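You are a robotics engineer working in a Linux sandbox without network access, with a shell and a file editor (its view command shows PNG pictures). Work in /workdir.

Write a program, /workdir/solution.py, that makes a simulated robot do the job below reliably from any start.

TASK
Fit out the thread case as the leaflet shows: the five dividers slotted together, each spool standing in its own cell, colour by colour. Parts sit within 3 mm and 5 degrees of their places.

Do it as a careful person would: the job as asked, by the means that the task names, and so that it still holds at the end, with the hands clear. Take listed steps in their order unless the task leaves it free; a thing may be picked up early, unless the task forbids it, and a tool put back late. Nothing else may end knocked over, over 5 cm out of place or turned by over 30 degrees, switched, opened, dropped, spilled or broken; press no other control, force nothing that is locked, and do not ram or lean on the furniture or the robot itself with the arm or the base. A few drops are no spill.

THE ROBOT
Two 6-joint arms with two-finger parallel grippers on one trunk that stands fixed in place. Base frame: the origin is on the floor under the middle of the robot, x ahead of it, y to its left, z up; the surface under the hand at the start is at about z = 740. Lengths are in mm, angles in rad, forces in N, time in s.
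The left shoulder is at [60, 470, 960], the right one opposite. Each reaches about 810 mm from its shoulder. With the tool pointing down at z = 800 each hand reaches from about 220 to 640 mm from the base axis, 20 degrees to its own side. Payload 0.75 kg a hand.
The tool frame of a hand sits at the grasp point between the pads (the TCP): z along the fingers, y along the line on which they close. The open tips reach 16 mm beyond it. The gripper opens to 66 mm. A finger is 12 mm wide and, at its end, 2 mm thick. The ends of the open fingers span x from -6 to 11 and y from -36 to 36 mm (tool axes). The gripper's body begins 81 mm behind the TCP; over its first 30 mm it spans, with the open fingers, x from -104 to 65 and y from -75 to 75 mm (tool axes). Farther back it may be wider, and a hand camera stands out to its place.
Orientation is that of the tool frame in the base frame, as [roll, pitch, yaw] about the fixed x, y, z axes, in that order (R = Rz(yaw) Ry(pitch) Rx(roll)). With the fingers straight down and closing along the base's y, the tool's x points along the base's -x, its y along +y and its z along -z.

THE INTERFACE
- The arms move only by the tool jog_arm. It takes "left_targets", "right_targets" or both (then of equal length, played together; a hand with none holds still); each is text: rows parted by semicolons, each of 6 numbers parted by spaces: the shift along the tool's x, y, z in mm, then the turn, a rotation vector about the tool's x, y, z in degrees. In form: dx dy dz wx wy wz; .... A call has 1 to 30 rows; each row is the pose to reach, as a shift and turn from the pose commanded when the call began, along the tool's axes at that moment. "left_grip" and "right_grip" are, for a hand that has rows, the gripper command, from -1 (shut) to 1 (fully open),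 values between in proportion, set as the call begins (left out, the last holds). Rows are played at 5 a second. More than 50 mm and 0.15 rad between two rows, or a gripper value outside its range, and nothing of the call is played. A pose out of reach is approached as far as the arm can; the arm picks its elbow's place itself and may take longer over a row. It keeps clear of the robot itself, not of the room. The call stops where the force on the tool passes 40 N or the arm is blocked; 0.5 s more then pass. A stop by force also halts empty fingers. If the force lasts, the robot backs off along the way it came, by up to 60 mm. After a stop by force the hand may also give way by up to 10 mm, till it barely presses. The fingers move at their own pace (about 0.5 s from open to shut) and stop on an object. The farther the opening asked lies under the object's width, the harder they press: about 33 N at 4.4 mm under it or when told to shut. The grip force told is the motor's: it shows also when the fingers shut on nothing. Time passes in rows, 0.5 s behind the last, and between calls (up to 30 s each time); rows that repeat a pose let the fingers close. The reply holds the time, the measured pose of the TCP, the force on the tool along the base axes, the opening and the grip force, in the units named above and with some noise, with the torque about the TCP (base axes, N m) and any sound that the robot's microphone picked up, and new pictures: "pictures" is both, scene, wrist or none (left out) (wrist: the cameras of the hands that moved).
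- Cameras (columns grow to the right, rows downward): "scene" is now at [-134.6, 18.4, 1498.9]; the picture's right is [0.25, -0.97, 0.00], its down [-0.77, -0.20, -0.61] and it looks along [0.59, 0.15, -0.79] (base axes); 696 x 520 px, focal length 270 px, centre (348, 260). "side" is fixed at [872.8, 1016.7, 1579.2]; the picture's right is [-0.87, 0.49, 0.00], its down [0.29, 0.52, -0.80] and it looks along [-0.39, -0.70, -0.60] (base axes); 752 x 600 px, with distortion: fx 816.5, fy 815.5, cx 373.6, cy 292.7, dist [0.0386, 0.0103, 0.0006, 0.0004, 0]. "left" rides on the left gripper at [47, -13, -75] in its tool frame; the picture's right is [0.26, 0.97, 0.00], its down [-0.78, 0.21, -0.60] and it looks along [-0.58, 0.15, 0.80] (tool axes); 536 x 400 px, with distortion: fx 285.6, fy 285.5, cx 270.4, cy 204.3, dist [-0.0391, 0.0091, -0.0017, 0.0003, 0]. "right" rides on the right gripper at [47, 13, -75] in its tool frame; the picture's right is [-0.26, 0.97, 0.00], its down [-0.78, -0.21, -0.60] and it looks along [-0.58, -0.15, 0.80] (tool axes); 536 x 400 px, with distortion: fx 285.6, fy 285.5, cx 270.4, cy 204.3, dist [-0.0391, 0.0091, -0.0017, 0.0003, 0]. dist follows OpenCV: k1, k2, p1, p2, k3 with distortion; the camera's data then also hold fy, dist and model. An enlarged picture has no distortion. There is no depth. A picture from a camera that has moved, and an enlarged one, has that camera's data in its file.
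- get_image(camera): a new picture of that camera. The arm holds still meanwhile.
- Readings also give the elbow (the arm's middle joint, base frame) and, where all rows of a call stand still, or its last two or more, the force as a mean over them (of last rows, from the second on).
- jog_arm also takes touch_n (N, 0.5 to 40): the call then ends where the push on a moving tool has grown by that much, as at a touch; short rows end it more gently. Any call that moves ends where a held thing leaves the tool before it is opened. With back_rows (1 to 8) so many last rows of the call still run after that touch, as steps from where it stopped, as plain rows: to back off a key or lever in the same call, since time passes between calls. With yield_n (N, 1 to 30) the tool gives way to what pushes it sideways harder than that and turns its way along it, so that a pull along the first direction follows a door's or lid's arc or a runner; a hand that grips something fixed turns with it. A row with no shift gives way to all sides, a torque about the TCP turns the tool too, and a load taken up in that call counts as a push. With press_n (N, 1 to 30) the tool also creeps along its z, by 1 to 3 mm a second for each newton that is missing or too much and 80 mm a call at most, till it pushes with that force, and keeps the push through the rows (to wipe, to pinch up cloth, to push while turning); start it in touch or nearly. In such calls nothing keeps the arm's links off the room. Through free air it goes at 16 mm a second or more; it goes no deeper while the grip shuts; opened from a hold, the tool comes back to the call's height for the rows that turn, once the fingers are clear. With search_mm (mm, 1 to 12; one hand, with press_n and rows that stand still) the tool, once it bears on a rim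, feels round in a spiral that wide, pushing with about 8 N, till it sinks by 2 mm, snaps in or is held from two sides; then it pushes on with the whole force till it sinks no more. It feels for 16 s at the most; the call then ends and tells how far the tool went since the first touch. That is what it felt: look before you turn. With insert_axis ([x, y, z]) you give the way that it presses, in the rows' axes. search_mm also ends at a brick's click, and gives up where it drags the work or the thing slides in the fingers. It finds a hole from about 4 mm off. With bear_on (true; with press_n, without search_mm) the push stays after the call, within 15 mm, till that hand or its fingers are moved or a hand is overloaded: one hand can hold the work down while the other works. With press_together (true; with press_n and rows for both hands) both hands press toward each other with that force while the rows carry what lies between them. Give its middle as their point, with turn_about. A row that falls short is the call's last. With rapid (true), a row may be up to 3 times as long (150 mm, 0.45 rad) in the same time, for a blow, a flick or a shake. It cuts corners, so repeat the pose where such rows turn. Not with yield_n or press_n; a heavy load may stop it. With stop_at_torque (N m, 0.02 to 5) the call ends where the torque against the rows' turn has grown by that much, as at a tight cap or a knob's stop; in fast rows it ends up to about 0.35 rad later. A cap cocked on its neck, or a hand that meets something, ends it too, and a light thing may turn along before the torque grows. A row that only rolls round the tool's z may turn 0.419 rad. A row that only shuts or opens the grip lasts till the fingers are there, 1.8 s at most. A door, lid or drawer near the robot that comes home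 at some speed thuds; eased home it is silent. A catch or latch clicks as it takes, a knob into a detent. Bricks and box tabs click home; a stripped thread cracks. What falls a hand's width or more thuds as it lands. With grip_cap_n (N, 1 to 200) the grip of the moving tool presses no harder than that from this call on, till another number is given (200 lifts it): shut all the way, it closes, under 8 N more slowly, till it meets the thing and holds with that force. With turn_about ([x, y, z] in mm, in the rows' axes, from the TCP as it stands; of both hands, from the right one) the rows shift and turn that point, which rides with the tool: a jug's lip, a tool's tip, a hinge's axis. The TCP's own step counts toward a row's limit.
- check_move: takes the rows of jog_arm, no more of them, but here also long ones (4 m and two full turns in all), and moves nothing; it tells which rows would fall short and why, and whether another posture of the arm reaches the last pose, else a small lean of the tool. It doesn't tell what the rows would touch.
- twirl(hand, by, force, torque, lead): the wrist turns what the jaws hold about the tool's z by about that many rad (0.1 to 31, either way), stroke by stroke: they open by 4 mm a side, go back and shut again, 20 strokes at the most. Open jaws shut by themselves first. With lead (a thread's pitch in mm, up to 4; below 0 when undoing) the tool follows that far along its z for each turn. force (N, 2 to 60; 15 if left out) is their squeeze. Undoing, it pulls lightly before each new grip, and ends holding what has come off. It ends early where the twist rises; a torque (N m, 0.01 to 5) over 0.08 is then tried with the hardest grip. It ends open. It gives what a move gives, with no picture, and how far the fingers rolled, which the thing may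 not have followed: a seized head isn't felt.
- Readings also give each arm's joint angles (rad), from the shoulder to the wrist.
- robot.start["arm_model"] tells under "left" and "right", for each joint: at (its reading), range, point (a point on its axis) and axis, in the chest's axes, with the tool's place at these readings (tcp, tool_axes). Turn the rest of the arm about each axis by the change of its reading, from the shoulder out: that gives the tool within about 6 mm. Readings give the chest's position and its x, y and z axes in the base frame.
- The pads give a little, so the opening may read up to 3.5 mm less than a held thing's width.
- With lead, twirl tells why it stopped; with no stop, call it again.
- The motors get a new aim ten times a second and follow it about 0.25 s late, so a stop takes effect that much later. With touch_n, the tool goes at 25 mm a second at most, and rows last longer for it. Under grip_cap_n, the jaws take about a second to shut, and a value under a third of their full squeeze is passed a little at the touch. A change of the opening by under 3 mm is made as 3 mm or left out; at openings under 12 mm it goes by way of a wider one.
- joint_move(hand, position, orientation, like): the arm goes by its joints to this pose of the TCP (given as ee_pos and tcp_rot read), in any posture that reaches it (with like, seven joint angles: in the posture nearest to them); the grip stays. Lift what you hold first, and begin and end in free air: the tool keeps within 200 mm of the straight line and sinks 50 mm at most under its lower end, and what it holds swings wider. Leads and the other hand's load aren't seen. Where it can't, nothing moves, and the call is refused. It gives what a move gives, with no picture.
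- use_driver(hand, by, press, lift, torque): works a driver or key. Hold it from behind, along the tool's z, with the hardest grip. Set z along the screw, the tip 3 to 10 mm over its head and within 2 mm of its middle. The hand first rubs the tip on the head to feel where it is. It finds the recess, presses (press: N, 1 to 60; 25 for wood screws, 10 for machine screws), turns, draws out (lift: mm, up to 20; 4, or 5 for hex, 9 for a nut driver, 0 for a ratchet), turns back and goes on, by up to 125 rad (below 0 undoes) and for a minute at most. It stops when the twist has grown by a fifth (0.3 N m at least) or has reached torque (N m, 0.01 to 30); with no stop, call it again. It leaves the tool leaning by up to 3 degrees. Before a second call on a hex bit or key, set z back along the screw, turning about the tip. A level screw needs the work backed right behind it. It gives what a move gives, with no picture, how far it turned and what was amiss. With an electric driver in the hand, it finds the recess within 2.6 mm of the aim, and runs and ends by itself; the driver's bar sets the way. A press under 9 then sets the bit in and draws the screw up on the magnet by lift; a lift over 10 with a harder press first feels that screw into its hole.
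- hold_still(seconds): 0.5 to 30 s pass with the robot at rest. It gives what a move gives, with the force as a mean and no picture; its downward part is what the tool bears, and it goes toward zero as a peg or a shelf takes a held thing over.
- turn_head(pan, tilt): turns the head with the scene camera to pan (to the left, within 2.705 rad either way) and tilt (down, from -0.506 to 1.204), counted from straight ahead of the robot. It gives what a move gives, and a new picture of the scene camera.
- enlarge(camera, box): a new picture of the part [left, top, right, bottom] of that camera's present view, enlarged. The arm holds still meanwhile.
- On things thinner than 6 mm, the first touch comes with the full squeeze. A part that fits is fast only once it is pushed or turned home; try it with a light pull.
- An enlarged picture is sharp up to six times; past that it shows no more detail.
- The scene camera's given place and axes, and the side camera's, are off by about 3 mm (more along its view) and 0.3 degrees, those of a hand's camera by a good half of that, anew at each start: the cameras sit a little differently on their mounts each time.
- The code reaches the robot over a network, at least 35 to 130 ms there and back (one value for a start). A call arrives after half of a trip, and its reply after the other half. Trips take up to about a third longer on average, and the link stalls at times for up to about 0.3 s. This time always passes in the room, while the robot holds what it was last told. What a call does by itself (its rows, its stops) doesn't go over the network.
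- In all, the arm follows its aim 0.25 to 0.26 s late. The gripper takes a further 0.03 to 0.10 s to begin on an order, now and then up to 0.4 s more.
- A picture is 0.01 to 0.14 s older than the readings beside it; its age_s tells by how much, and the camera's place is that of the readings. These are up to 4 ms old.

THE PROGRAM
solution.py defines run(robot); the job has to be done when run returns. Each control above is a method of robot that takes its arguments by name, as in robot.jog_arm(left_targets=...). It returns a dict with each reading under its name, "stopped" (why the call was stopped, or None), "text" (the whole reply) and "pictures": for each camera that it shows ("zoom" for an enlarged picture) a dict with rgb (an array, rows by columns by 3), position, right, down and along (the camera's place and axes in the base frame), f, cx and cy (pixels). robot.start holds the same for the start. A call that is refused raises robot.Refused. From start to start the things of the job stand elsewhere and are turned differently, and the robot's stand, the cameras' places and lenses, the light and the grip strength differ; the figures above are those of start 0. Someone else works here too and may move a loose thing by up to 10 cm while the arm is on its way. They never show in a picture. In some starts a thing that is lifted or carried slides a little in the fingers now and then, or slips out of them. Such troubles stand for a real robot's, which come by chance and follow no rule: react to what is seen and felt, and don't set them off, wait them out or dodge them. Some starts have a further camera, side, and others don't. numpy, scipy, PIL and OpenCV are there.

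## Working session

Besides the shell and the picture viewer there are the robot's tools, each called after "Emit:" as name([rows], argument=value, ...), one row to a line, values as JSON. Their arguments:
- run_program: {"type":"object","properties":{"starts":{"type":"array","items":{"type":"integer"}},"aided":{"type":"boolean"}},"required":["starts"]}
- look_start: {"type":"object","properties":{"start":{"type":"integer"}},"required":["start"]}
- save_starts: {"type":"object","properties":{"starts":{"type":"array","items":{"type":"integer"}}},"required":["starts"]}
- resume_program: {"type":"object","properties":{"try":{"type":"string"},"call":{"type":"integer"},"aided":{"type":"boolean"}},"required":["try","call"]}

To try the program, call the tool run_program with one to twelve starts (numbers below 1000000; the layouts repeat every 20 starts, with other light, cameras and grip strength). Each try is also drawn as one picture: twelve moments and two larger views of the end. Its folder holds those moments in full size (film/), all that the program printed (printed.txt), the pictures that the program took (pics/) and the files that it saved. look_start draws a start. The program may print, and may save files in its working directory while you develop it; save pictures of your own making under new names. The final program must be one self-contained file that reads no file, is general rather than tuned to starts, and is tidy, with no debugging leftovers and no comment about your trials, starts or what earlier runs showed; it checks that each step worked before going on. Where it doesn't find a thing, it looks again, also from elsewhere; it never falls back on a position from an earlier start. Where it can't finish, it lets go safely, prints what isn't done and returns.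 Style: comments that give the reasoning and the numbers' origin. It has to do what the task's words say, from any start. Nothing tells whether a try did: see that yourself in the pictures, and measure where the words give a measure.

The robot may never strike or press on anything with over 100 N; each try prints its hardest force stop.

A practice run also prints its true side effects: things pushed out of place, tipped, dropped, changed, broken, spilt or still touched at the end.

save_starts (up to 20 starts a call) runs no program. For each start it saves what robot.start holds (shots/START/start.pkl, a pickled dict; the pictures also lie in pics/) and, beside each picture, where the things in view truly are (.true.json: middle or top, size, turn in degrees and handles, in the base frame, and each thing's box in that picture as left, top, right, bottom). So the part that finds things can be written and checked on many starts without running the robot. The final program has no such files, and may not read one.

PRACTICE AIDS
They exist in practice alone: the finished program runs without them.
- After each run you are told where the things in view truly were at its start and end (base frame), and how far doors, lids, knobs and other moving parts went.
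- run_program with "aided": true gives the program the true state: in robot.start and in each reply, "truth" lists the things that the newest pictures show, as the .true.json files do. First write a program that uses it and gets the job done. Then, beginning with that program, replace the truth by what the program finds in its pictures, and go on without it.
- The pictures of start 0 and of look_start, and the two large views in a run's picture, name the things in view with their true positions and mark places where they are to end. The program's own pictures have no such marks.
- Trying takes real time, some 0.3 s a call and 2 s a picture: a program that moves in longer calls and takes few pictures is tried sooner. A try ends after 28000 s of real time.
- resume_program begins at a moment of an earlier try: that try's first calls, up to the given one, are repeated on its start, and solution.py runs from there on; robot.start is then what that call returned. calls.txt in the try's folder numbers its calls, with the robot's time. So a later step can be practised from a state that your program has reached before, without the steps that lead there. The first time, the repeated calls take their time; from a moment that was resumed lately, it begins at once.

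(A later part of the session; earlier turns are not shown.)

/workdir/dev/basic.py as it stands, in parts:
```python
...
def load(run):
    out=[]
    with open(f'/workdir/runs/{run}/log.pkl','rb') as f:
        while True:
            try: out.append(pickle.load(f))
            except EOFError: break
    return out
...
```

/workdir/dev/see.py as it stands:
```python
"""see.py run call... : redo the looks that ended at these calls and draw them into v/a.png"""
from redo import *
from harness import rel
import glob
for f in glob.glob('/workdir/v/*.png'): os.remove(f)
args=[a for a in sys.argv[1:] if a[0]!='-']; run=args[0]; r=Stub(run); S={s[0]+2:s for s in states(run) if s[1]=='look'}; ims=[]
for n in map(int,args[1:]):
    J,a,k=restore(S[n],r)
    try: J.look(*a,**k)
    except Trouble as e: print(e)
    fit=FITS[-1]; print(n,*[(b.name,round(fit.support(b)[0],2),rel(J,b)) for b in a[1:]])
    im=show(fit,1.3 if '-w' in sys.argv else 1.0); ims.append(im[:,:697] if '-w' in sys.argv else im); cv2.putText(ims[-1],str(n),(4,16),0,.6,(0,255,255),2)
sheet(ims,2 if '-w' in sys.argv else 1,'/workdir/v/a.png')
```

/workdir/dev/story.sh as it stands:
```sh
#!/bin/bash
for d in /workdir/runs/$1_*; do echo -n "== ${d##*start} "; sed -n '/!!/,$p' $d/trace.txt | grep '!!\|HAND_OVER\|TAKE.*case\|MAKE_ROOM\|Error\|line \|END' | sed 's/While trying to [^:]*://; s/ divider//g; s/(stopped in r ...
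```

Emit:
run_program(starts=[203,205,206,210,211,212,217,219], aided=true)

```text
start 203: the program ran to its end; ended at 1414 s after 970 calls; force stops 0; side effects: none; picture: runs/018_start203/film.png
truly, at the start (base frame, mm): thread case middle [492.0, 55.0, 761.0], turned 59.0 degrees; long divider middle [382.0, 391.0, 763.0], turned 0.0 degrees; long divider middle [381.0, 247.0, 763.0], turned 0.0 degrees; short divider middle [382.0, 355.0, 763.0], turned 0.0 degrees; short divider middle [382.0, 319.0, 763.0], turned 0.0 degrees; short divider middle [381.0, 283.0, 763.0], turned 0.0 degrees; cotton spool middle [484.0, -250.0, 778.0], turned -90.0 degrees; cotton spool middle [347.0, -340.0, 778.0], turned 23.0 degrees; cotton spool middle [577.0, -181.0, 778.0], turned -65.0 degrees; cotton spool middle [416.0, -250.0, 778.0], turned -90.0 degrees; cotton spool middle [552.0, -318.0, 778.0], turned -90.0 degrees; cotton spool middle [348.0, -94.0, 757.0], turned 7.0 degrees; cotton spool middle [416.0, -318.0, 778.0], turned -90.0 degrees; cotton spool middle [552.0, -250.0, 778.0], turned -90.0 degrees; cotton spool middle [416.0, -182.0, 778.0], turned -90.0 degrees; cotton spool middle [490.0, -148.0, 778.0], turned -63.0 degrees
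truly, at the end (base frame, mm): thread case middle [474.0, 60.0, 761.0], turned 58.0 degrees; long divider middle [444.0, 79.0, 767.0], turned -122.0 degrees; long divider middle [488.0, 51.0, 767.0], turned -122.0 degrees; short divider middle [494.0, 109.0, 767.0], turned -32.0 degrees; short divider middle [466.0, 65.0, 767.0], turned -32.0 degrees; short divider middle [439.0, 21.0, 767.0], turned -32.0 degrees; cotton spool middle [381.0, 26.0, 782.0], turned -142.0 degrees; cotton spool middle [410.0, 71.0, 782.0], turned -28.0 degrees; cotton spool middle [436.0, 115.0, 782.0], turned -146.0 degrees; cotton spool middle [464.0, 159.0, 782.0], turned -81.0 degrees; cotton spool middle [426.0, 0.0, 782.0], turned -142.0 degrees; cotton spool middle [452.0, 42.0, 782.0], turned -154.0 degrees; cotton spool middle [479.0, 86.0, 782.0], turned -102.0 degrees; cotton spool middle [508.0, 132.0, 782.0], turned -13.0 degrees; cotton spool middle [469.0, -28.0, 782.0], turned -81.0 degrees; cotton spool middle [496.0, 15.0, 782.0], turned 101.0 degrees

start 205: the program ran to its end; ended at 1339 s after 913 calls; force stops 0; side effects: none; picture: runs/018_start205/film.png
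truly, at the start (base frame, mm): thread case middle [414.0, 61.0, 761.0], turned 103.0 degrees; long divider middle [439.0, 429.0, 763.0], turned -21.0 degrees; long divider middle [387.0, 295.0, 763.0], turned -21.0 degrees; short divider middle [426.0, 395.0, 763.0], turned -21.0 degrees; short divider middle [413.0, 362.0, 763.0], turned -21.0 degrees; short divider middle [400.0, 328.0, 763.0], turned -21.0 degrees; cotton spool middle [434.0, -250.0, 778.0], turned -90.0 degrees; cotton spool middle [281.0, -345.0, 778.0], turned 102.0 degrees; cotton spool middle [499.0, -149.0, 778.0], turned 167.0 degrees; cotton spool middle [366.0, -250.0, 778.0], turned -90.0 degrees; cotton spool middle [677.0, -249.0, 770.0], turned -46.0 degrees; cotton spool middle [289.0, -171.0, 778.0], turned 125.0 degrees; cotton spool middle [366.0, -318.0, 778.0], turned -90.0 degrees; cotton spool middle [536.0, -244.0, 778.0], turned -85.0 degrees; cotton spool middle [366.0, -182.0, 778.0], turned -90.0 degrees; cotton spool middle [434.0, -182.0, 778.0], turned -90.0 degrees
truly, at the end (base frame, mm): thread case middle [412.0, 64.0, 761.0], turned 102.0 degrees; long divider middle [377.0, 57.0, 767.0], turned -77.0 degrees; long divider middle [428.0, 68.0, 767.0], turned -78.0 degrees; short divider middle [392.0, 114.0, 767.0], turned 12.0 degrees; short divider middle [403.0, 63.0, 767.0], turned 12.0 degrees; short divider middle [414.0, 12.0, 767.0], turned 12.0 degrees; cotton spool middle [368.0, -25.0, 782.0], turned -12.0 degrees; cotton spool middle [358.0, 27.0, 782.0], turned 14.0 degrees; cotton spool middle [347.0, 76.0, 782.0], turned -101.0 degrees; cotton spool middle [336.0, 128.0, 782.0], turned -158.0 degrees; cotton spool middle [419.0, -16.0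, 782.0], turned -63.0 degrees; cotton spool middle [408.0, 38.0, 782.0], turned -153.0 degrees; cotton spool middle [397.0, 88.0, 782.0], turned -158.0 degrees; cotton spool middle [386.0, 138.0, 782.0], turned -143.0 degrees; cotton spool middle [469.0, -2.0, 782.0], turned 22.0 degrees; cotton spool middle [459.0, 47.0, 782.0], turned -78.0 degrees

start 206: the program ran to its end; ended at 1136 s after 830 calls; force stops 0; side effects: none; picture: runs/018_start206/film.png
truly, at the start (base frame, mm): thread case middle [365.0, 49.0, 761.0], turned 31.0 degrees; long divider middle [385.0, 423.0, 763.0], turned 10.0 degrees; long divider middle [409.0, 281.0, 763.0], turned 10.0 degrees; short divider middle [391.0, 388.0, 763.0], turned 10.0 degrees; short divider middle [397.0, 352.0, 763.0], turned 10.0 degrees; short divider middle [403.0, 317.0, 763.0], turned 10.0 degrees; cotton spool middle [382.0, -250.0, 778.0], turned -81.0 degrees; cotton spool middle [258.0, -337.0, 778.0], turned -81.0 degrees; cotton spool middle [475.0, -161.0, 778.0], turned -177.0 degrees; cotton spool middle [315.0, -260.0, 778.0], turned -81.0 degrees; cotton spool middle [460.0, -307.0, 778.0], turned -81.0 degrees; cotton spool middle [238.0, -203.0, 778.0], turned -81.0 degrees; cotton spool middle [325.0, -327.0, 778.0], turned -81.0 degrees; cotton spool middle [453.0, -229.0, 778.0], turned -149.0 degrees; cotton spool middle [305.0, -192.0, 778.0], turned -81.0 degrees; cotton spool middle [372.0, -182.0, 778.0], turned -81.0 degrees
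truly, at the end (base frame, mm): thread case middle [365.0, 49.0, 761.0], turned 31.0 degrees; long divider middle [347.0, 79.0, 767.0], turned -149.0 degrees; long divider middle [373.0, 35.0, 767.0], turned -149.0 degrees; short divider middle [315.0, 31.0, 767.0], turned -59.0 degrees; short divider middle [360.0, 57.0, 767.0], turned -60.0 degrees; short divider middle [405.0, 83.0, 767.0], turned -59.0 degrees; cotton spool middle [267.0, 62.0, 782.0], turned 60.0 degrees; cotton spool middle [311.0, 88.0, 782.0], turned 79.0 degrees; cotton spool middle [357.0, 115.0, 782.0], turned -47.0 degrees; cotton spool middle [400.0, 140.0, 782.0], turned -112.0 degrees; cotton spool middle [294.0, 17.0, 782.0], turned 70.0 degrees; cotton spool middle [337.0, 44.0, 782.0], turned -152.0 degrees; cotton spool middle [382.0, 71.0, 782.0], turned 59.0 degrees; cotton spool middle [426.0, 95.0, 782.0], turned -7.0 degrees; cotton spool middle [319.0, -28.0, 782.0], turned 60.0 degrees; cotton spool middle [365.0, -1.0, 782.0], turned 60.0 degrees

start 210: the program ran to its end; ended at 2340 s after 1203 calls; force stops 0; side effects: none; picture: runs/018_start210/film.png
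truly, at the start (base frame, mm): thread case middle [377.0, -7.0, 761.0], turned -174.0 degrees; long divider middle [306.0, 387.0, 763.0], turned -1.0 degrees; long divider middle [304.0, 243.0, 763.0], turned -1.0 degrees; short divider middle [305.0, 351.0, 763.0], turned -1.0 degrees; short divider middle [305.0, 315.0, 763.0], turned -1.0 degrees; short divider middle [304.0, 279.0, 763.0], turned -1.0 degrees; cotton spool middle [383.0, -256.0, 778.0], turned -88.0 degrees; cotton spool middle [249.0, -329.0, 778.0], turned -88.0 degrees; cotton spool middle [455.0, -152.0, 778.0], turned -108.0 degrees; cotton spool middle [315.0, -259.0, 778.0], turned -88.0 degrees; cotton spool middle [542.0, -314.0, 757.0], turned 103.0 degrees; cotton spool middle [216.0, -110.0, 757.0], turned -168.0 degrees; cotton spool middle [317.0, -327.0, 778.0], turned -88.0 degrees; cotton spool middle [451.0, -254.0, 778.0], turned -88.0 degrees; cotton spool middle [313.0, -191.0, 778.0], turned -88.0 degrees; cotton spool middle [381.0, -188.0, 778.0], turned -88.0 degrees
truly, at the end (base frame, mm): thread case middle [374.0, 3.0, 761.0], turned -174.0 degrees; long divider middle [373.0, 20.0, 767.0], turned -174.0 degrees; long divider middle [378.0, -32.0, 767.0], turned 6.0 degrees; short divider middle [324.0, -11.0, 767.0], turned -84.0 degrees; short divider middle [375.0, -6.0, 767.0], turned -84.0 degrees; short divider middle [427.0, 0.0, 767.0], turned -84.0 degrees; cotton spool middle [458.0, -50.0, 782.0], turned 27.0 degrees; cotton spool middle [407.0, -54.0, 782.0], turned -93.0 degrees; cotton spool middle [354.0, -61.0, 782.0], turned 99.0 degrees; cotton spool middle [303.0, -65.0, 782.0], turned 27.0 degrees; cotton spool middle [452.0, 1.0, 782.0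], turned -102.0 degrees; cotton spool middle [400.0, -3.0, 782.0], turned -82.0 degrees; cotton spool middle [350.0, -9.0, 782.0], turned 137.0 degrees; cotton spool middle [298.0, -13.0, 782.0], turned -72.0 degrees; cotton spool middle [381.0, -59.0, 820.0], turned 4.0 degrees; cotton spool middle [381.0, -188.0, 778.0], turned -88.0 degrees

start 211: the program ran to its end; ended at 1130 s after 811 calls; force stops 0; side effects: none; picture: runs/018_start211/film.png
truly, at the start (base frame, mm): thread case middle [393.0, 34.0, 761.0], turned -167.0 degrees; long divider middle [451.0, 431.0, 763.0], turned -18.0 degrees; long divider middle [405.0, 294.0, 763.0], turned -18.0 degrees; short divider middle [439.0, 397.0, 763.0], turned -18.0 degrees; short divider middle [428.0, 362.0, 763.0], turned -18.0 degrees; short divider middle [417.0, 328.0, 763.0], turned -18.0 degrees; cotton spool middle [461.0, -255.0, 778.0], turned 133.0 degrees; cotton spool middle [315.0, -354.0, 778.0], turned -156.0 degrees; cotton spool middle [496.0, -187.0, 778.0], turned -84.0 degrees; cotton spool middle [368.0, -268.0, 778.0], turned -84.0 degrees; cotton spool middle [676.0, -256.0, 770.0], turned -53.0 degrees; cotton spool middle [298.0, -181.0, 778.0], turned -68.0 degrees; cotton spool middle [375.0, -336.0, 778.0], turned -84.0 degrees; cotton spool middle [539.0, -251.0, 778.0], turned 172.0 degrees; cotton spool middle [361.0, -200.0, 778.0], turned -84.0 degrees; cotton spool middle [429.0, -193.0, 778.0], turned -84.0 degrees
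truly, at the end (base frame, mm): thread case middle [389.0, 41.0, 761.0], turned -166.0 degrees; long divider middle [385.0, 57.0, 767.0], turned 14.0 degrees; long divider middle [397.0, 7.0, 767.0], turned 14.0 degrees; short divider middle [340.0, 19.0, 767.0], turned -77.0 degrees; short divider middle [391.0, 32.0, 767.0], turned -76.0 degrees; short divider middle [441.0, 44.0, 767.0], turned -76.0 degrees; cotton spool middle [478.0, -1.0, 782.0], turned -114.0 degrees; cotton spool middle [428.0, -13.0, 782.0], turned 175.0 degrees; cotton spool middle [377.0, -25.0, 782.0], turned -51.0 degrees; cotton spool middle [327.0, -37.0, 782.0], turned 40.0 degrees; cotton spool middle [466.0, 50.0, 782.0], turned -8.0 degrees; cotton spool middle [416.0, 38.0, 782.0], turned 25.0 degrees; cotton spool middle [365.0, 26.0, 782.0], turned 39.0 degrees; cotton spool middle [313.0, 12.0, 782.0], turned -114.0 degrees; cotton spool middle [454.0, 101.0, 782.0], turned -130.0 degrees; cotton spool middle [404.0, 88.0, 782.0], turned 40.0 degrees

start 212: the program ran to its end; ended at 1259 s after 837 calls; force stops 0; side effects: none; picture: runs/018_start212/film.png
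truly, at the start (base frame, mm): thread case middle [432.0, 97.0, 761.0], turned 80.0 degrees; long divider middle [417.0, 478.0, 763.0], turned 6.0 degrees; long divider middle [434.0, 335.0, 763.0], turned 6.0 degrees; short divider middle [421.0, 442.0, 763.0], turned 6.0 degrees; short divider middle [425.0, 406.0, 763.0], turned 6.0 degrees; short divider middle [429.0, 370.0, 763.0], turned 6.0 degrees; cotton spool middle [484.0, -193.0, 778.0], turned -86.0 degrees; cotton spool middle [338.0, -265.0, 778.0], turned 50.0 degrees; cotton spool middle [583.0, -113.0, 778.0], turned -31.0 degrees; cotton spool middle [416.0, -198.0, 778.0], turned -86.0 degrees; cotton spool middle [663.0, -232.0, 770.0], turned -180.0 degrees; cotton spool middle [324.0, -136.0, 778.0], turned 112.0 degrees; cotton spool middle [424.0, -287.0, 778.0], turned 171.0 degrees; cotton spool middle [552.0, -189.0, 778.0], turned -86.0 degrees; cotton spool middle [412.0, -130.0, 778.0], turned -86.0 degrees; cotton spool middle [480.0, -125.0, 778.0], turned -86.0 degrees
truly, at the end (base frame, mm): thread case middle [424.0, 102.0, 761.0], turned 78.0 degrees; long divider middle [389.0, 109.0, 767.0], turned -102.0 degrees; long divider middle [440.0, 98.0, 767.0], turned -102.0 degrees; short divider middle [426.0, 155.0, 767.0], turned -12.0 degrees; short divider middle [415.0, 104.0, 767.0], turned -12.0 degrees; short divider middle [404.0, 53.0, 767.0], turned -12.0 degrees; cotton spool middle [347.0, 38.0, 782.0], turned -18.0 degrees; cotton spool middle [358.0, 88.0, 782.0], turned 149.0 degrees; cotton spool middle [370.0, 140.0, 782.0], turned 28.0 degrees; cotton spool middle [380.0, 191.0, 782.0], turned -89.0 degrees; cotton spool middle [399.0, 27.0, 782.0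], turned -161.0 degrees; cotton spool middle [409.0, 79.0, 782.0], turned 31.0 degrees; cotton spool middle [420.0, 129.0, 782.0], turned 90.0 degrees; cotton spool middle [430.0, 180.0, 782.0], turned 102.0 degrees; cotton spool middle [449.0, 17.0, 782.0], turned 3.0 degrees; cotton spool middle [460.0, 68.0, 782.0], turned 12.0 degrees

start 217: the program ran to its end; ended at 1217 s after 848 calls; force stops 0; side effects: none; picture: runs/018_start217/film.png
truly, at the start (base frame, mm): thread case middle [372.0, 7.0, 761.0], turned 23.0 degrees; long divider middle [391.0, 350.0, 763.0], turned -13.0 degrees; long divider middle [359.0, 209.0, 763.0], turned -13.0 degrees; short divider middle [383.0, 315.0, 763.0], turned -13.0 degrees; short divider middle [375.0, 280.0, 763.0], turned -13.0 degrees; short divider middle [367.0, 245.0, 763.0], turned -13.0 degrees; cotton spool middle [382.0, -306.0, 778.0], turned -90.0 degrees; cotton spool middle [235.0, -401.0, 778.0], turned 104.0 degrees; cotton spool middle [472.0, -210.0, 778.0], turned 74.0 degrees; cotton spool middle [314.0, -306.0, 778.0], turned -90.0 degrees; cotton spool middle [450.0, -374.0, 778.0], turned -90.0 degrees; cotton spool middle [224.0, -204.0, 778.0], turned -36.0 degrees; cotton spool middle [314.0, -374.0, 778.0], turned -90.0 degrees; cotton spool middle [460.0, -297.0, 778.0], turned 17.0 degrees; cotton spool middle [313.0, -238.0, 778.0], turned -90.0 degrees; cotton spool middle [381.0, -238.0, 778.0], turned -90.0 degrees
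truly, at the end (base frame, mm): thread case middle [401.0, 25.0, 761.0], turned 5.0 degrees; long divider middle [398.0, 60.0, 767.0], turned -175.0 degrees; long divider middle [402.0, 8.0, 767.0], turned 5.0 degrees; short divider middle [349.0, 29.0, 767.0], turned -85.0 degrees; short divider middle [400.0, 34.0, 767.0], turned -85.0 degrees; short divider middle [452.0, 38.0, 767.0], turned -85.0 degrees; cotton spool middle [318.0, 80.0, 782.0], turned -108.0 degrees; cotton spool middle [370.0, 84.0, 782.0], turned 28.0 degrees; cotton spool middle [421.0, 87.0, 782.0], turned 175.0 degrees; cotton spool middle [474.0, 91.0, 782.0], turned -58.0 degrees; cotton spool middle [323.0, 28.0, 782.0], turned 76.0 degrees; cotton spool middle [375.0, 32.0, 782.0], turned -151.0 degrees; cotton spool middle [425.0, 37.0, 782.0], turned 34.0 degrees; cotton spool middle [477.0, 40.0, 782.0], turned 147.0 degrees; cotton spool middle [327.0, -25.0, 782.0], turned 28.0 degrees; cotton spool middle [379.0, -18.0, 782.0], turned 105.0 degrees

start 219: the program ran to its end; ended at 993 s after 715 calls; force stops 0; side effects: none; picture: runs/018_start219/film.png
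truly, at the start (base frame, mm): thread case middle [363.0, 41.0, 761.0], turned 138.0 degrees; long divider middle [408.0, 433.0, 763.0], turned -7.0 degrees; long divider middle [390.0, 290.0, 763.0], turned -7.0 degrees; short divider middle [404.0, 397.0, 763.0], turned -7.0 degrees; short divider middle [399.0, 362.0, 763.0], turned -7.0 degrees; short divider middle [395.0, 326.0, 763.0], turned -7.0 degrees; cotton spool middle [384.0, -250.0, 778.0], turned -90.0 degrees; cotton spool middle [248.0, -318.0, 778.0], turned -90.0 degrees; cotton spool middle [455.0, -158.0, 778.0], turned 77.0 degrees; cotton spool middle [316.0, -250.0, 778.0], turned -90.0 degrees; cotton spool middle [567.0, -302.0, 770.0], turned 121.0 degrees; cotton spool middle [227.0, -176.0, 778.0], turned -169.0 degrees; cotton spool middle [316.0, -318.0, 778.0], turned -90.0 degrees; cotton spool middle [452.0, -250.0, 778.0], turned -90.0 degrees; cotton spool middle [316.0, -182.0, 778.0], turned -90.0 degrees; cotton spool middle [384.0, -182.0, 778.0], turned -90.0 degrees
truly, at the end (base frame, mm): thread case middle [358.0, 45.0, 761.0], turned 139.0 degrees; long divider middle [369.0, 58.0, 767.0], turned -41.0 degrees; long divider middle [335.0, 19.0, 767.0], turned -41.0 degrees; short divider middle [312.0, 72.0, 767.0], turned 49.0 degrees; short divider middle [352.0, 39.0, 767.0], turned 49.0 degrees; short divider middle [391.0, 5.0, 767.0], turned -131.0 degrees; cotton spool middle [377.0, -51.0, 782.0], turned -90.0 degrees; cotton spool middle [338.0, -18.0, 782.0], turned -133.0 degrees; cotton spool middle [298.0, 16.0, 782.0], turned -32.0 degrees; cotton spool middle [259.0, 50.0, 782.0], turned 69.0 degrees; cotton spool middle [411.0, -12.0, 782.0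], turned -114.0 degrees; cotton spool middle [371.0, 22.0, 782.0], turned -159.0 degrees; cotton spool middle [332.0, 56.0, 782.0], turned 68.0 degrees; cotton spool middle [293.0, 90.0, 782.0], turned 69.0 degrees; cotton spool middle [445.0, 27.0, 782.0], turned 59.0 degrees; cotton spool middle [406.0, 62.0, 782.0], turned 59.0 degrees
```

```bash
cd /workdir; dev/story.sh 018 30; cd dev; python3 score.py 018 2>&1 | tail -20
```

```text
== 203 [425] !! DROP green spool 0.01;[789] !! DROP white spool 0.23;[970] END t=1414;
== 205 [253] !! the red spool is not where it was expected;[493] !! DROP blue spool 0.12;[772] !! DROP grey spool 0.19;[913] END t=1339;
== 206 [419] !! the green spool is not where it was expected;[501] !! DROP blue spool 0.15;[690] !! DROP grey spool 0.32;[830] END t=1136;
== 210 [327] !! DROP yellow spool 0.06;[661] !! DROP brown spool 0.62;[722] !! the brown spool is not to be found;[1199] !! Not done: stand the brown spool in its cell; stand the white spoo;[1203] END t=2340;
== 211 [315] !! DROP orange spool 0.64;[573] !! DROP blue spool 0.03;[811] END t=1130;
== 212 [264] !! DROP red spool 0.07;[419] !! the teal spool is not where it was expected;[512] !! DROP purple spool 0.79;[837] END t=1259;
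== 217 [281] !! the red spool is not where it was expected;[605] !! DROP brown spool 0.11;[689] !! DROP grey spool 0.66;[764] !! the right arm was stopped 17 (right hand): the held thing left t;[790] !! the grey spool is not where it was expected;[838] !! Not done: stand the grey spool in its cell; stand the black spool ;[848] END t=1217;
== 219 [343] !! DROP orange spool 0.12;[595] !! DROP brown spool 0.99;[715] END t=993;
Traceback (most recent call last):
  File "/workdir/dev/score.py", line 14, in <module>
    T=[t for n,t in truths(run) if len(t)==16][-1]; C=casepose(T[0]['centre'],T[0]['yaw'],[t['centre'] for t in T[1:6]])
                    ~~~~~~^^^^^
  File "/workdir/dev/score.py", line 4, in truths
    def truths(run): return [(l[0],l[3]['truth']) for l in load(run) if isinstance(l[3],dict) and l[3].get('truth')]
                                                           ~~~~^^^^^
  File "/workdir/dev/basic.py", line 23, in load
    with open(f'/workdir/runs/{run}/log.pkl','rb') as f:
         ~~~~^^^^^^^^^^^^^^^^^^^^^^^^^^^^^^^^^^^^^
FileNotFoundError: [Errno 2] No such file or directory: '/workdir/runs/018/log.pkl'
```

```bash
cd /workdir; sed -n '/DROP grey/,$p' runs/018_start217/trace.txt | cut -c1-150 | grep -v "^\[[0-9]*\]   r6" ; cd dev; python3 score.py $(ls ../runs | grep 018_) 2>&1 | cut -c1-220
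```

```text
[689] !! While trying to stand the grey spool in its cell: DROP grey spool 0.66
[689] WITHDRAW t=948
[694] SURVEY t=959
[697]   missing [] lying ['grey spool']
[697] FIT_SPOOL t=959 grey spool 
[697] SEARCH t=959 grey spool
[700] NOTE grey spool 1 -50 87.6 [ 360. -240.] 
[700] NOTE grey spool 1 -90 4.1 [ 459. -531.] L
[700] TAKE t=969 right grey spool    
[703]   r22 w74/388 m0.4 grey 58/68 72/71 at(396.3 -157.3 756.5|93) 
[712]   r29 w63/172 m5.7 grey 48/71 91/40 at(394.6 -154.2 762.9|94) 
[713] SET_DOWN t=992 right 
[717]   r29 w57/123 m1.9 grey 46/69 79/42 at(480.1 -510.1 829.8|91) hold(1.1 1.6 8.6|90.3)
[721]   r29 w48/73 m1.2 grey 48/73 76/38 at(479.2 -509.5 765.0|91) hold(1.4 1.7 8.2|89.9)
[724]   r30 w56/84 m0.5 grey 56/84 65/28 at(480.5 -508.9 759.6|91) hold(1.7 1.8 7.8|89.4)
[728]   r24 w62/114 m1.1 grey 52/67 54/49 at(481.0 -509.5 757.8|91) 
[728] FIT_SPOOL t=1014 grey spool 
[728] SEARCH t=1014 grey spool
[731]   r8 w91/31 m0.3 
[734]   r8 w94/188 m1.6 
[737]   r8 w89/223 m2.7 
[745]   r7 w91/456 m0.4 
[749]   r7 w94/129 m1.9 
[752]   r7 w91/31 m0.3 
[752] NOTE grey spool 1 -41 7.4  
[752] TAKE t=1072 right grey spool    
[755]   r29 w49/46 m0.8 grey 43/34 58/53 at(482.2 -510.4 756.4|91) 
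[758]   r8 w69/120 m1.0 grey 65/101 67/45 at(482.0 -510.1 756.8|91) 
[762]   r7 w80/66 m0.5 grey 80/66 68/39 at(482.3 -511.0 756.6|91) 
[763] SET_DOWN t=1091 right 
[764] !! While trying to stand the grey spool in its cell: the right arm was stopped (stopped in row 17 (right hand): the held thing left the tool; th
[764] WITHDRAW t=1095
[769] SURVEY t=1106
[772]   missing [] lying ['grey spool']
[772] FIT_SPOOL t=1106 grey spool 
[772] SEARCH t=1106 grey spool
[775]   r8 w78/91 m1.7 
[775] NOTE grey spool 1 -41 9.1  
[775] TAKE t=1115 right grey spool    
[778]   r24 w74/229 m1.0 grey 61/46 72/60 at(479.6 -304.1 765.2|91) 
[781]   r7 w82/308 m0.3 grey 85/133 78/61 at(479.2 -304.0 765.4|91) 
[786] SET_DOWN t=1134 right 
[790]   r24 w69/623 m1.7 case 86/168 92/465 at(399.7 37.1 4.6) grey 21/18 9/6 cell(-1.3 2.4 72.0|-0.3 -0.1) hold(-14.0 1.3 15.6|41.0)
[790] !! While trying to stand the grey spool in its cell: the grey spool is not where it was expected
[790] WITHDRAW t=1142
[792] SURVEY t=1147
[795]   missing [] lying []
[795] FIT_SPOOL t=1147 grey spool 
[795] SET_DOWN t=1147 right 
[798]   r24 w69/611 m1.9 case 83/150 94/469 at(399.8 37.0 4.6) grey 21/21 11/6 cell(-0.7 -1.2 70.9|0.4 0.1) hold(-14.0 1.3 15.6|41.0)
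[798] !! While trying to stand the grey spool in its cell: the grey spool is not where it was expected
[798] WITHDRAW t=1150
[800] SURVEY t=1154
[803]   missing [] lying []
[803] FIT_SPOOL t=1154 grey spool 
[803] SET_DOWN t=1154 right 
[806]   r24 w73/656 m1.7 case 86/164 93/475 at(399.8 37.0 4.5) grey 22/16 9/6 cell(2.1 0.7 71.4|-0.3 -0.1) hold(-14.0 1.3 15.6|41.0)
[806] !! While trying to stand the grey spool in its cell: the grey spool is not where it was expected
[806] WITHDRAW t=1158
[808] SURVEY t=1162
[811]   missing [] lying []
[811] FIT_SPOOL t=1162 grey spool 
[811] SET_DOWN t=1162 right 
[814]   r24 w68/628 m1.8 case 87/170 93/469 at(399.8 37.0 4.6) grey 17/16 10/7 cell(-1.8 0.8 71.1|0.2 0.1) hold(-14.0 1.3 15.6|41.0)
[814] !! While trying to stand the grey spool in its cell: the grey spool is not where it was expected
[814] WITHDRAW t=1166
[816] SURVEY t=1170
[819]   missing [] lying []
[819] FIT_SPOOL t=1170 grey spool 
[819] SET_DOWN t=1170 right 
[822]   r24 w70/617 m1.6 case 85/159 92/461 at(399.8 37.0 4.5) grey 18/18 8/5 cell(1.6 -1.3 72.3|-0.1 0.0) hold(-14.0 1.3 15.6|41.0)
[822] !! While trying to stand the grey spool in its cell: the grey spool is not where it was expected
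[822] WITHDRAW t=1174
[824] SURVEY t=1178
[827]   missing [] lying []
[827] FIT_SPOOL t=1178 grey spool 
[827] SET_DOWN t=1178 right 
[830]   r24 w68/626 m1.7 case 84/151 93/465 at(399.8 37.0 4.6) grey 26/23 11/8 cell(-0.7 -1.5 70.9|0.1 0.3) hold(-14.0 1.3 15.6|41.0)
[830] !! While trying to stand the grey spool in its cell: the grey spool is not where it was expected
[830] WITHDRAW t=1181
[832] SURVEY t=1186
[835]   missing [] lying []
[835] FIT_SPOOL t=1186 grey spool 
[835] SET_DOWN t=1186 right 
[838]   r24 w70/648 m1.8 case 87/168 93/471 at(399.8 37.0 4.5) grey 26/23 6/4 cell(-0.1 1.2 69.3|0.0 -0.1) hold(-14.0 1.3 15.6|41.0)
[838] !! While trying to stand the grey spool in its cell: the grey spool is not where it was expected
[838] !! Not done: stand the grey spool in its cell; stand the black spool in its cell; check the case
[843] WITHDRAW t=1205
[848] END t=1217 cpu 152 real 1442 offs 1.5 2.5 4.9
018_start203 div z [0, 0, 0, 0, 0] true 0.5 1.7 0.4 0.6 1.6 1.0 1.4 1.0 0.8 0.6 | est 0.8 1.9 0.7 1.1 0.9 0.8 0.8 1.1 1.0 0.5 1.5 0.6 | diff 0.5 0.2 0.4 0.6 0.7 0.3 1.0 0.1 0.7 0.1
018_start205 div z [0, 0, 0, 0, 0] true 0.6 0.9 1.2 0.2 2.3 0.9 0.5 1.1 1.3 1.0 | est 0.6 1.1 1.1 0.9 2.2 0.9 0.3 0.5 0.3 1.1 1.0 1.7 | diff 0.4 0.2 1.0 0.8 0.1 0.8 0.8 1.0 1.2 1.1
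018_start206 div z [0, 0, 0, 0, 0] true 0.5 0.5 1.0 1.6 1.0 0.8 1.0 2.1 0.6 0.8 | est 0.7 0.5 1.5 1.1 1.3 0.7 0.8 0.8 1.2 1.7 1.4 1.8 | diff 0.3 0.2 0.5 0.7 0.3 0.2 1.2 1.5 1.1 1.0
018_start210 div z [0, 0, 0, 0, 0] true 0.7 0.9 1.1 0.7 1.6 1.1 0.7 1.1 136.5 237.1 | est 0.8 1.1 0.5 0.3 0.5 0.8 1.1 0.2 nan 238.1 319.9 375.6 | diff 1.3 0.4 1.1 0.6 1.1 0.4 0.4 0.9 nan 2.8
018_start211 div z [0, 0, 0, 0, 0] true 1.6 0.9 1.2 0.7 0.9 0.2 0.7 2.5 0.2 0.7 | est 0.7 0.8 0.6 0.8 0.5 0.7 0.7 2.1 0.7 0.9 1.5 0.9 | diff 1.5 1.3 1.4 1.4 0.4 0.9 0.8 1.4 0.9 0.6
018_start212 div z [0, 0, 0, 0, 0] true 0.9 1.4 0.5 0.4 0.7 0.8 0.4 1.2 0.6 0.6 | est 0.3 0.8 1.3 0.4 0.9 0.9 0.3 0.3 0.9 0.7 0.8 1.3 | diff 0.7 0.7 1.0 0.7 0.7 0.3 0.7 1.3 1.0 0.4
018_start217 div z [0, 0, 0, 0, 0] true 1.1 0.6 1.1 1.5 1.0 0.8 1.4 1.1 0.3 2.2 | est 1.0 1.1 0.5 1.5 0.9 1.5 0.9 0.4 0.5 2.2 269.0 378.0 | diff 0.2 0.8 0.8 0.3 0.5 0.7 1.1 0.7 0.2 0.6
018_start219 div z [0, 0, 0, 0, 0] true 0.8 0.4 0.3 0.1 0.5 0.8 0.6 0.6 0.1 1.2 | est 0.9 0.5 0.6 0.7 0.3 0.7 0.6 1.0 1.3 1.4 0.8 2.1 | diff 1.3 0.4 0.4 0.6 0.5 1.0 0.7 0.8 1.3 0.5
```

```bash
cd /workdir/dev; python3 see.py 018_start217 778 781 790 2>&1 | tail -3
```

```text
781 ('grey spool', np.float64(0.82), 'at(479.2 -304.0 765.4|91)')
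the grey spool is not where it was expected
790 ('case', np.float64(0.92), 'at(399.7 37.1 4.6)') ('grey spool', np.float64(0.16), 'cell(-1.3 2.4 72.0|-0.3 -0.1)')
```

View /workdir/v/a.png

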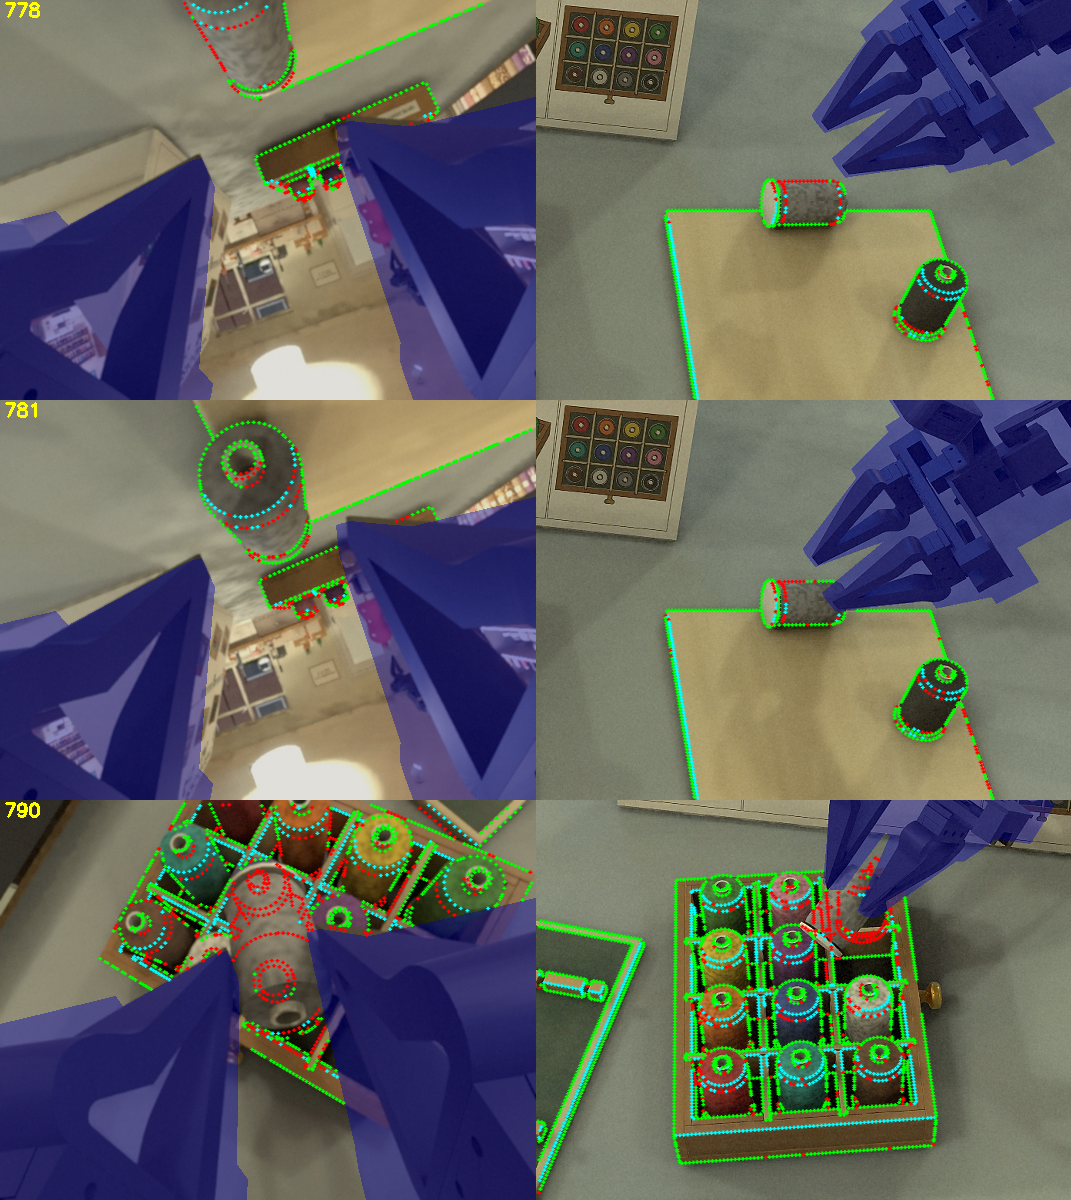

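```bash
cd /workdir
for d in runs/01[1-8]_*; do [ -f $d/trace.txt ] && grep -A3 NOTE $d/trace.txt | grep -B3 '|\(8[5-9]\|9[0-9]\))' | grep NOTE | sed "s|^|${d##*/} |"; done | awk '{print $1,$4,$6,$7,$8,$9,$10,$11,$12}'
```

```text
011_start43 blue 1 90 4.1 [ 390. -450.] L
011_start43 blue 1 50 9.2 [270. -90.]  
011_start49 yellow 1 105 4.7 [ 540. -540.] L
011_start49 yellow 1 -35 9.6    
011_start49 black 1 50 8.9 [ 510. -330.] 
011_start50 teal 1 90 4.1 [ 489. -429.] L
011_start50 teal 1 50 9.4 [ 540. -450.] 
011_start50 blue 1 -105 9.5 [ 489. -429.] L
011_start50 blue 1 50 8.7 [ 540. -450.] 
011_start53 orange 1 90 7.7 [ 459. -519.] L
011_start53 orange 1 -90 4.2 [ 459. -561.] L
011_start53 orange 1 50 26.9 [ 540. -540.] 
011_start53 orange 1 -70 5.7 [ 540. -510.] L
011_start53 orange 1 50 8.8 [ 540. -540.] 
012_start60 blue 1 -105 4.6 [ 459. -429.] L
012_start60 blue 1 50 9.7 [ 540. -450.] 
012_start67 orange 1 -105 6.3 [ 540. -540.] L
012_start67 orange 1 -50 9.3 [ 330. -570.] 
012_start73 orange 1 90 7.7 [ 360. -570.] L
012_start73 orange 1 50 8.8 [ 540. -540.] 
012_start73 yellow 1 105 4.6 [ 489. -561.] L
012_start73 yellow 1 50 9.3 [ 540. -540.] 
014_start68 orange 1 50 9.1 [ 540. -570.] 
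014_start69 yellow 1 105 4.8 [ 540. -510.] L
014_start69 yellow 1 -41 7.4    
014_start69 black 1 -41 8.0    
014_start74 blue 1 -50 92.6 [ 360. -540.] 
014_start74 blue 1 90 5.1 [ 330. -570.] L
014_start74 blue 1 50 10.0 [ 510. -420.] 
014_start74 black 1 -41 7.5    
014_start75 orange 1 -105 5.5 [ 540. -480.] L
014_start75 orange 1 -41 6.9    
014_start76 black 1 50 10.0 [ 450. -240.] 
014_start78 yellow 1 105 4.8 [ 489. -429.] L
014_start78 yellow 1 50 10.1 [ 540. -450.] 
014_start87 orange 1 -105 5.8 [ 510. -540.] L
014_start87 orange 1 -41 7.4    
014_start87 grey 1 105 109.9 [ 459. -591.] L
014_start87 grey 1 -105 5.6 [ 459. -591.] L
014_start87 grey 1 -41 7.5    
018_start203 blue 0 50 55.5 [510. 510.]  
018_start203 blue 1 90 4.1 [ 390. -450.] L
018_start203 blue 1 50 9.5 [330. -60.]  
018_start203 white 1 -41 12.9    
018_start206 grey 1 50 69.0 [ 420. -180.] 
018_start206 grey 1 90 4.3 [ 390. -450.] L
018_start206 grey 1 50 9.0 [ 420. -180.] 
018_start210 teal 1 90 4.2 [ 459. -471.] L
018_start210 teal 1 50 9.4 [ 540. -450.] 
018_start210 blue 1 -105 14.1 [ 489. -429.] L
018_start210 blue 1 50 8.9 [ 540. -450.] 
018_start211 orange 1 90 6.6 [ 489. -429.] L
018_start211 orange 1 50 9.0 [ 540. -450.] 
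018_start217 grey 1 -50 87.6 [ 360. -240.] 
018_start217 grey 1 -90 4.1 [ 459. -531.] L
018_start217 grey 1 -41 7.4    
018_start217 grey 1 -41 9.1    
```

```bash
cd /workdir; for r in 011_start49 014_start69 014_start74 014_start75 014_start87 018_start203; do grep -A7 -E 'NOTE .* -(41|35) ' runs/$r/trace.txt | grep -E 'NOTE|hold' | sed -E 's/ r[0-9]+ w.* (gre|bla|ora|yel|whi)/ \1/' | cut -c1-120| sed "s/^/$r /"; done; cd dev; python3 - <<'EOF'
from redo import *
L=[l for l in load('018_start217') if l[1]=='jog_arm' and (756<l[0]<768 or 779<l[0]<792)]
for l in L: print(l[0],l[3]['t'],l[3]['right_width'],l[3]['right_grip_force'],np.round(l[3]['right_ee_pos']),l[2].get('right_grip'),len(l[2].get('right_targets','').split(';')),str(l[3]['stopped'])[:40])
EOF
```

```text
011_start49 [427] NOTE yellow spool 1 -35 9.6  
011_start49 [442]   yell 88/69 64/7 cell(-2.3 3.3 73.5|0.4 -0.3) hold(-10.1 -0.1 17.6|35.1)
011_start49 [447]   yell 87/67 0/0 cell(-0.2 1.2 9.7|0.0 -0.2) hold(-10.0 -0.1 17.5|34.9)
014_start69 [407] NOTE yellow spool 1 -41 7.4  
014_start69 [422]   yell 81/69 0/0 cell(-2.7 1.5 72.8|-0.0 0.0) hold(-13.0 -1.9 15.8|40.3)
014_start69 [427]   yell 81/57 0/0 cell(0.3 -4.1 3.2|0.0 0.7) hold(-12.9 -1.9 15.9|40.1)
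014_start69 [686] NOTE black spool 1 -41 8.0  
014_start69 [701]   blac 89/78 93/62 cell(-0.7 1.0 71.6|0.2 -0.1) hold(-13.5 -0.9 15.2|41.5)
014_start69 [705]   blac 87/65 82/18 cell(-1.4 0.0 8.1|0.0 0.1) hold(-13.5 -0.8 15.1|41.5)
014_start74 [856] NOTE black spool 1 -41 7.5  
014_start74 [877]   blac 90/78 0/0 cell(1.3 -3.2 70.9|0.1 -0.1) hold(-10.9 1.3 17.5|41.3) BAD ['pink spool']
014_start74 [881]   blac 90/73 0/0 cell(-1.3 0.7 9.7|0.6 0.2) hold(-10.6 1.4 17.2|41.1)
014_start75 [376] NOTE orange spool 1 -41 6.9  
014_start75 [397]   oran 94/83 0/0 cell(0.4 -0.6 71.6|0.3 -0.1) hold(-11.7 -0.4 18.3|40.8)
014_start75 [401]   oran 87/66 0/0 cell(0.4 0.2 8.3|0.4 -0.4) hold(-11.6 -0.4 18.5|40.4)
014_start87 [492] NOTE orange spool 1 -41 7.4  
014_start87 [507]   oran 75/62 94/65 cell(-1.7 1.5 71.1|0.5 0.4) hold(-12.9 0.3 17.0|40.4)
014_start87 [511]   oran 77/65 77/23 cell(-0.3 -1.0 8.8|-0.3 0.2) hold(-13.0 0.3 17.0|40.4)
014_start87 [1078] NOTE grey spool 1 -41 7.5  
014_start87 [1093]   grey 84/73 84/36 cell(1.0 -4.5 74.1|-1.5 -1.1) hold(-13.4 0.9 14.7|41.7)
014_start87 [1097]   grey 81/71 50/4 cell(1.0 0.1 8.4|-0.1 -0.3) hold(-13.5 0.9 14.8|41.3)
018_start203 [800] NOTE white spool 1 -41 12.9  
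018_start203 [815]   whit 76/53 68/39 cell(1.8 0.4 73.7|-0.3 0.2) hold(-11.8 -0.2 15.0|40.5)
018_start203 [822]   whit 78/60 54/7 cell(1.1 0.3 9.3|-0.5 0.2) hold(-11.7 -0.2 14.9|40.2)
757 1084.5 51.8 0.1 [ 495. -498.  784.] None 1 None
759 1086.2 52.0 0.9 [ 493. -498.  751.] None 4 None
760 1087.4 31.6 32.3 [ 493. -498.  751.] -1.0 3 None
761 1088.3 31.6 33.5 [ 493. -498.  751.] None 1 None
763 1090.8 31.5 32.9 [ 493. -500.  818.] None 8 None
764 1095.0 0.0 25.7 [ 472. -164.  849.] None 25 stopped in row 17 (right hand): the held
765 1096.2 0.0 25.6 [ 472. -165.  849.] None 3 None
766 1097.5 10.0 0.1 [ 473. -164.  849.] -0.696969696969697 2 None
767 1098.7 10.0 0.1 [ 475. -166.  859.] None 2 None
780 1126.9 52.0 0.1 [ 494. -330.  804.] None 1 None
782 1128.8 52.0 0.1 [ 488. -332.  768.] None 4 None
783 1130.5 31.6 33.0 [ 489. -332.  767.] -1.0 3 None
784 1131.3 31.6 33.1 [ 489. -332.  767.] None 1 None
786 1134.0 31.6 32.9 [ 501. -332.  838.] None 8 None
787 1140.8 31.9 32.8 [430. -13. 890.] None 30 None
788 1141.7 31.9 33.0 [432. -11. 883.] None 1 None
789 1142.5 31.9 32.5 [431. -12. 883.] None 1 None
791 1145.8 31.9 33.0 [432. -11. 883.] None 3 None
```

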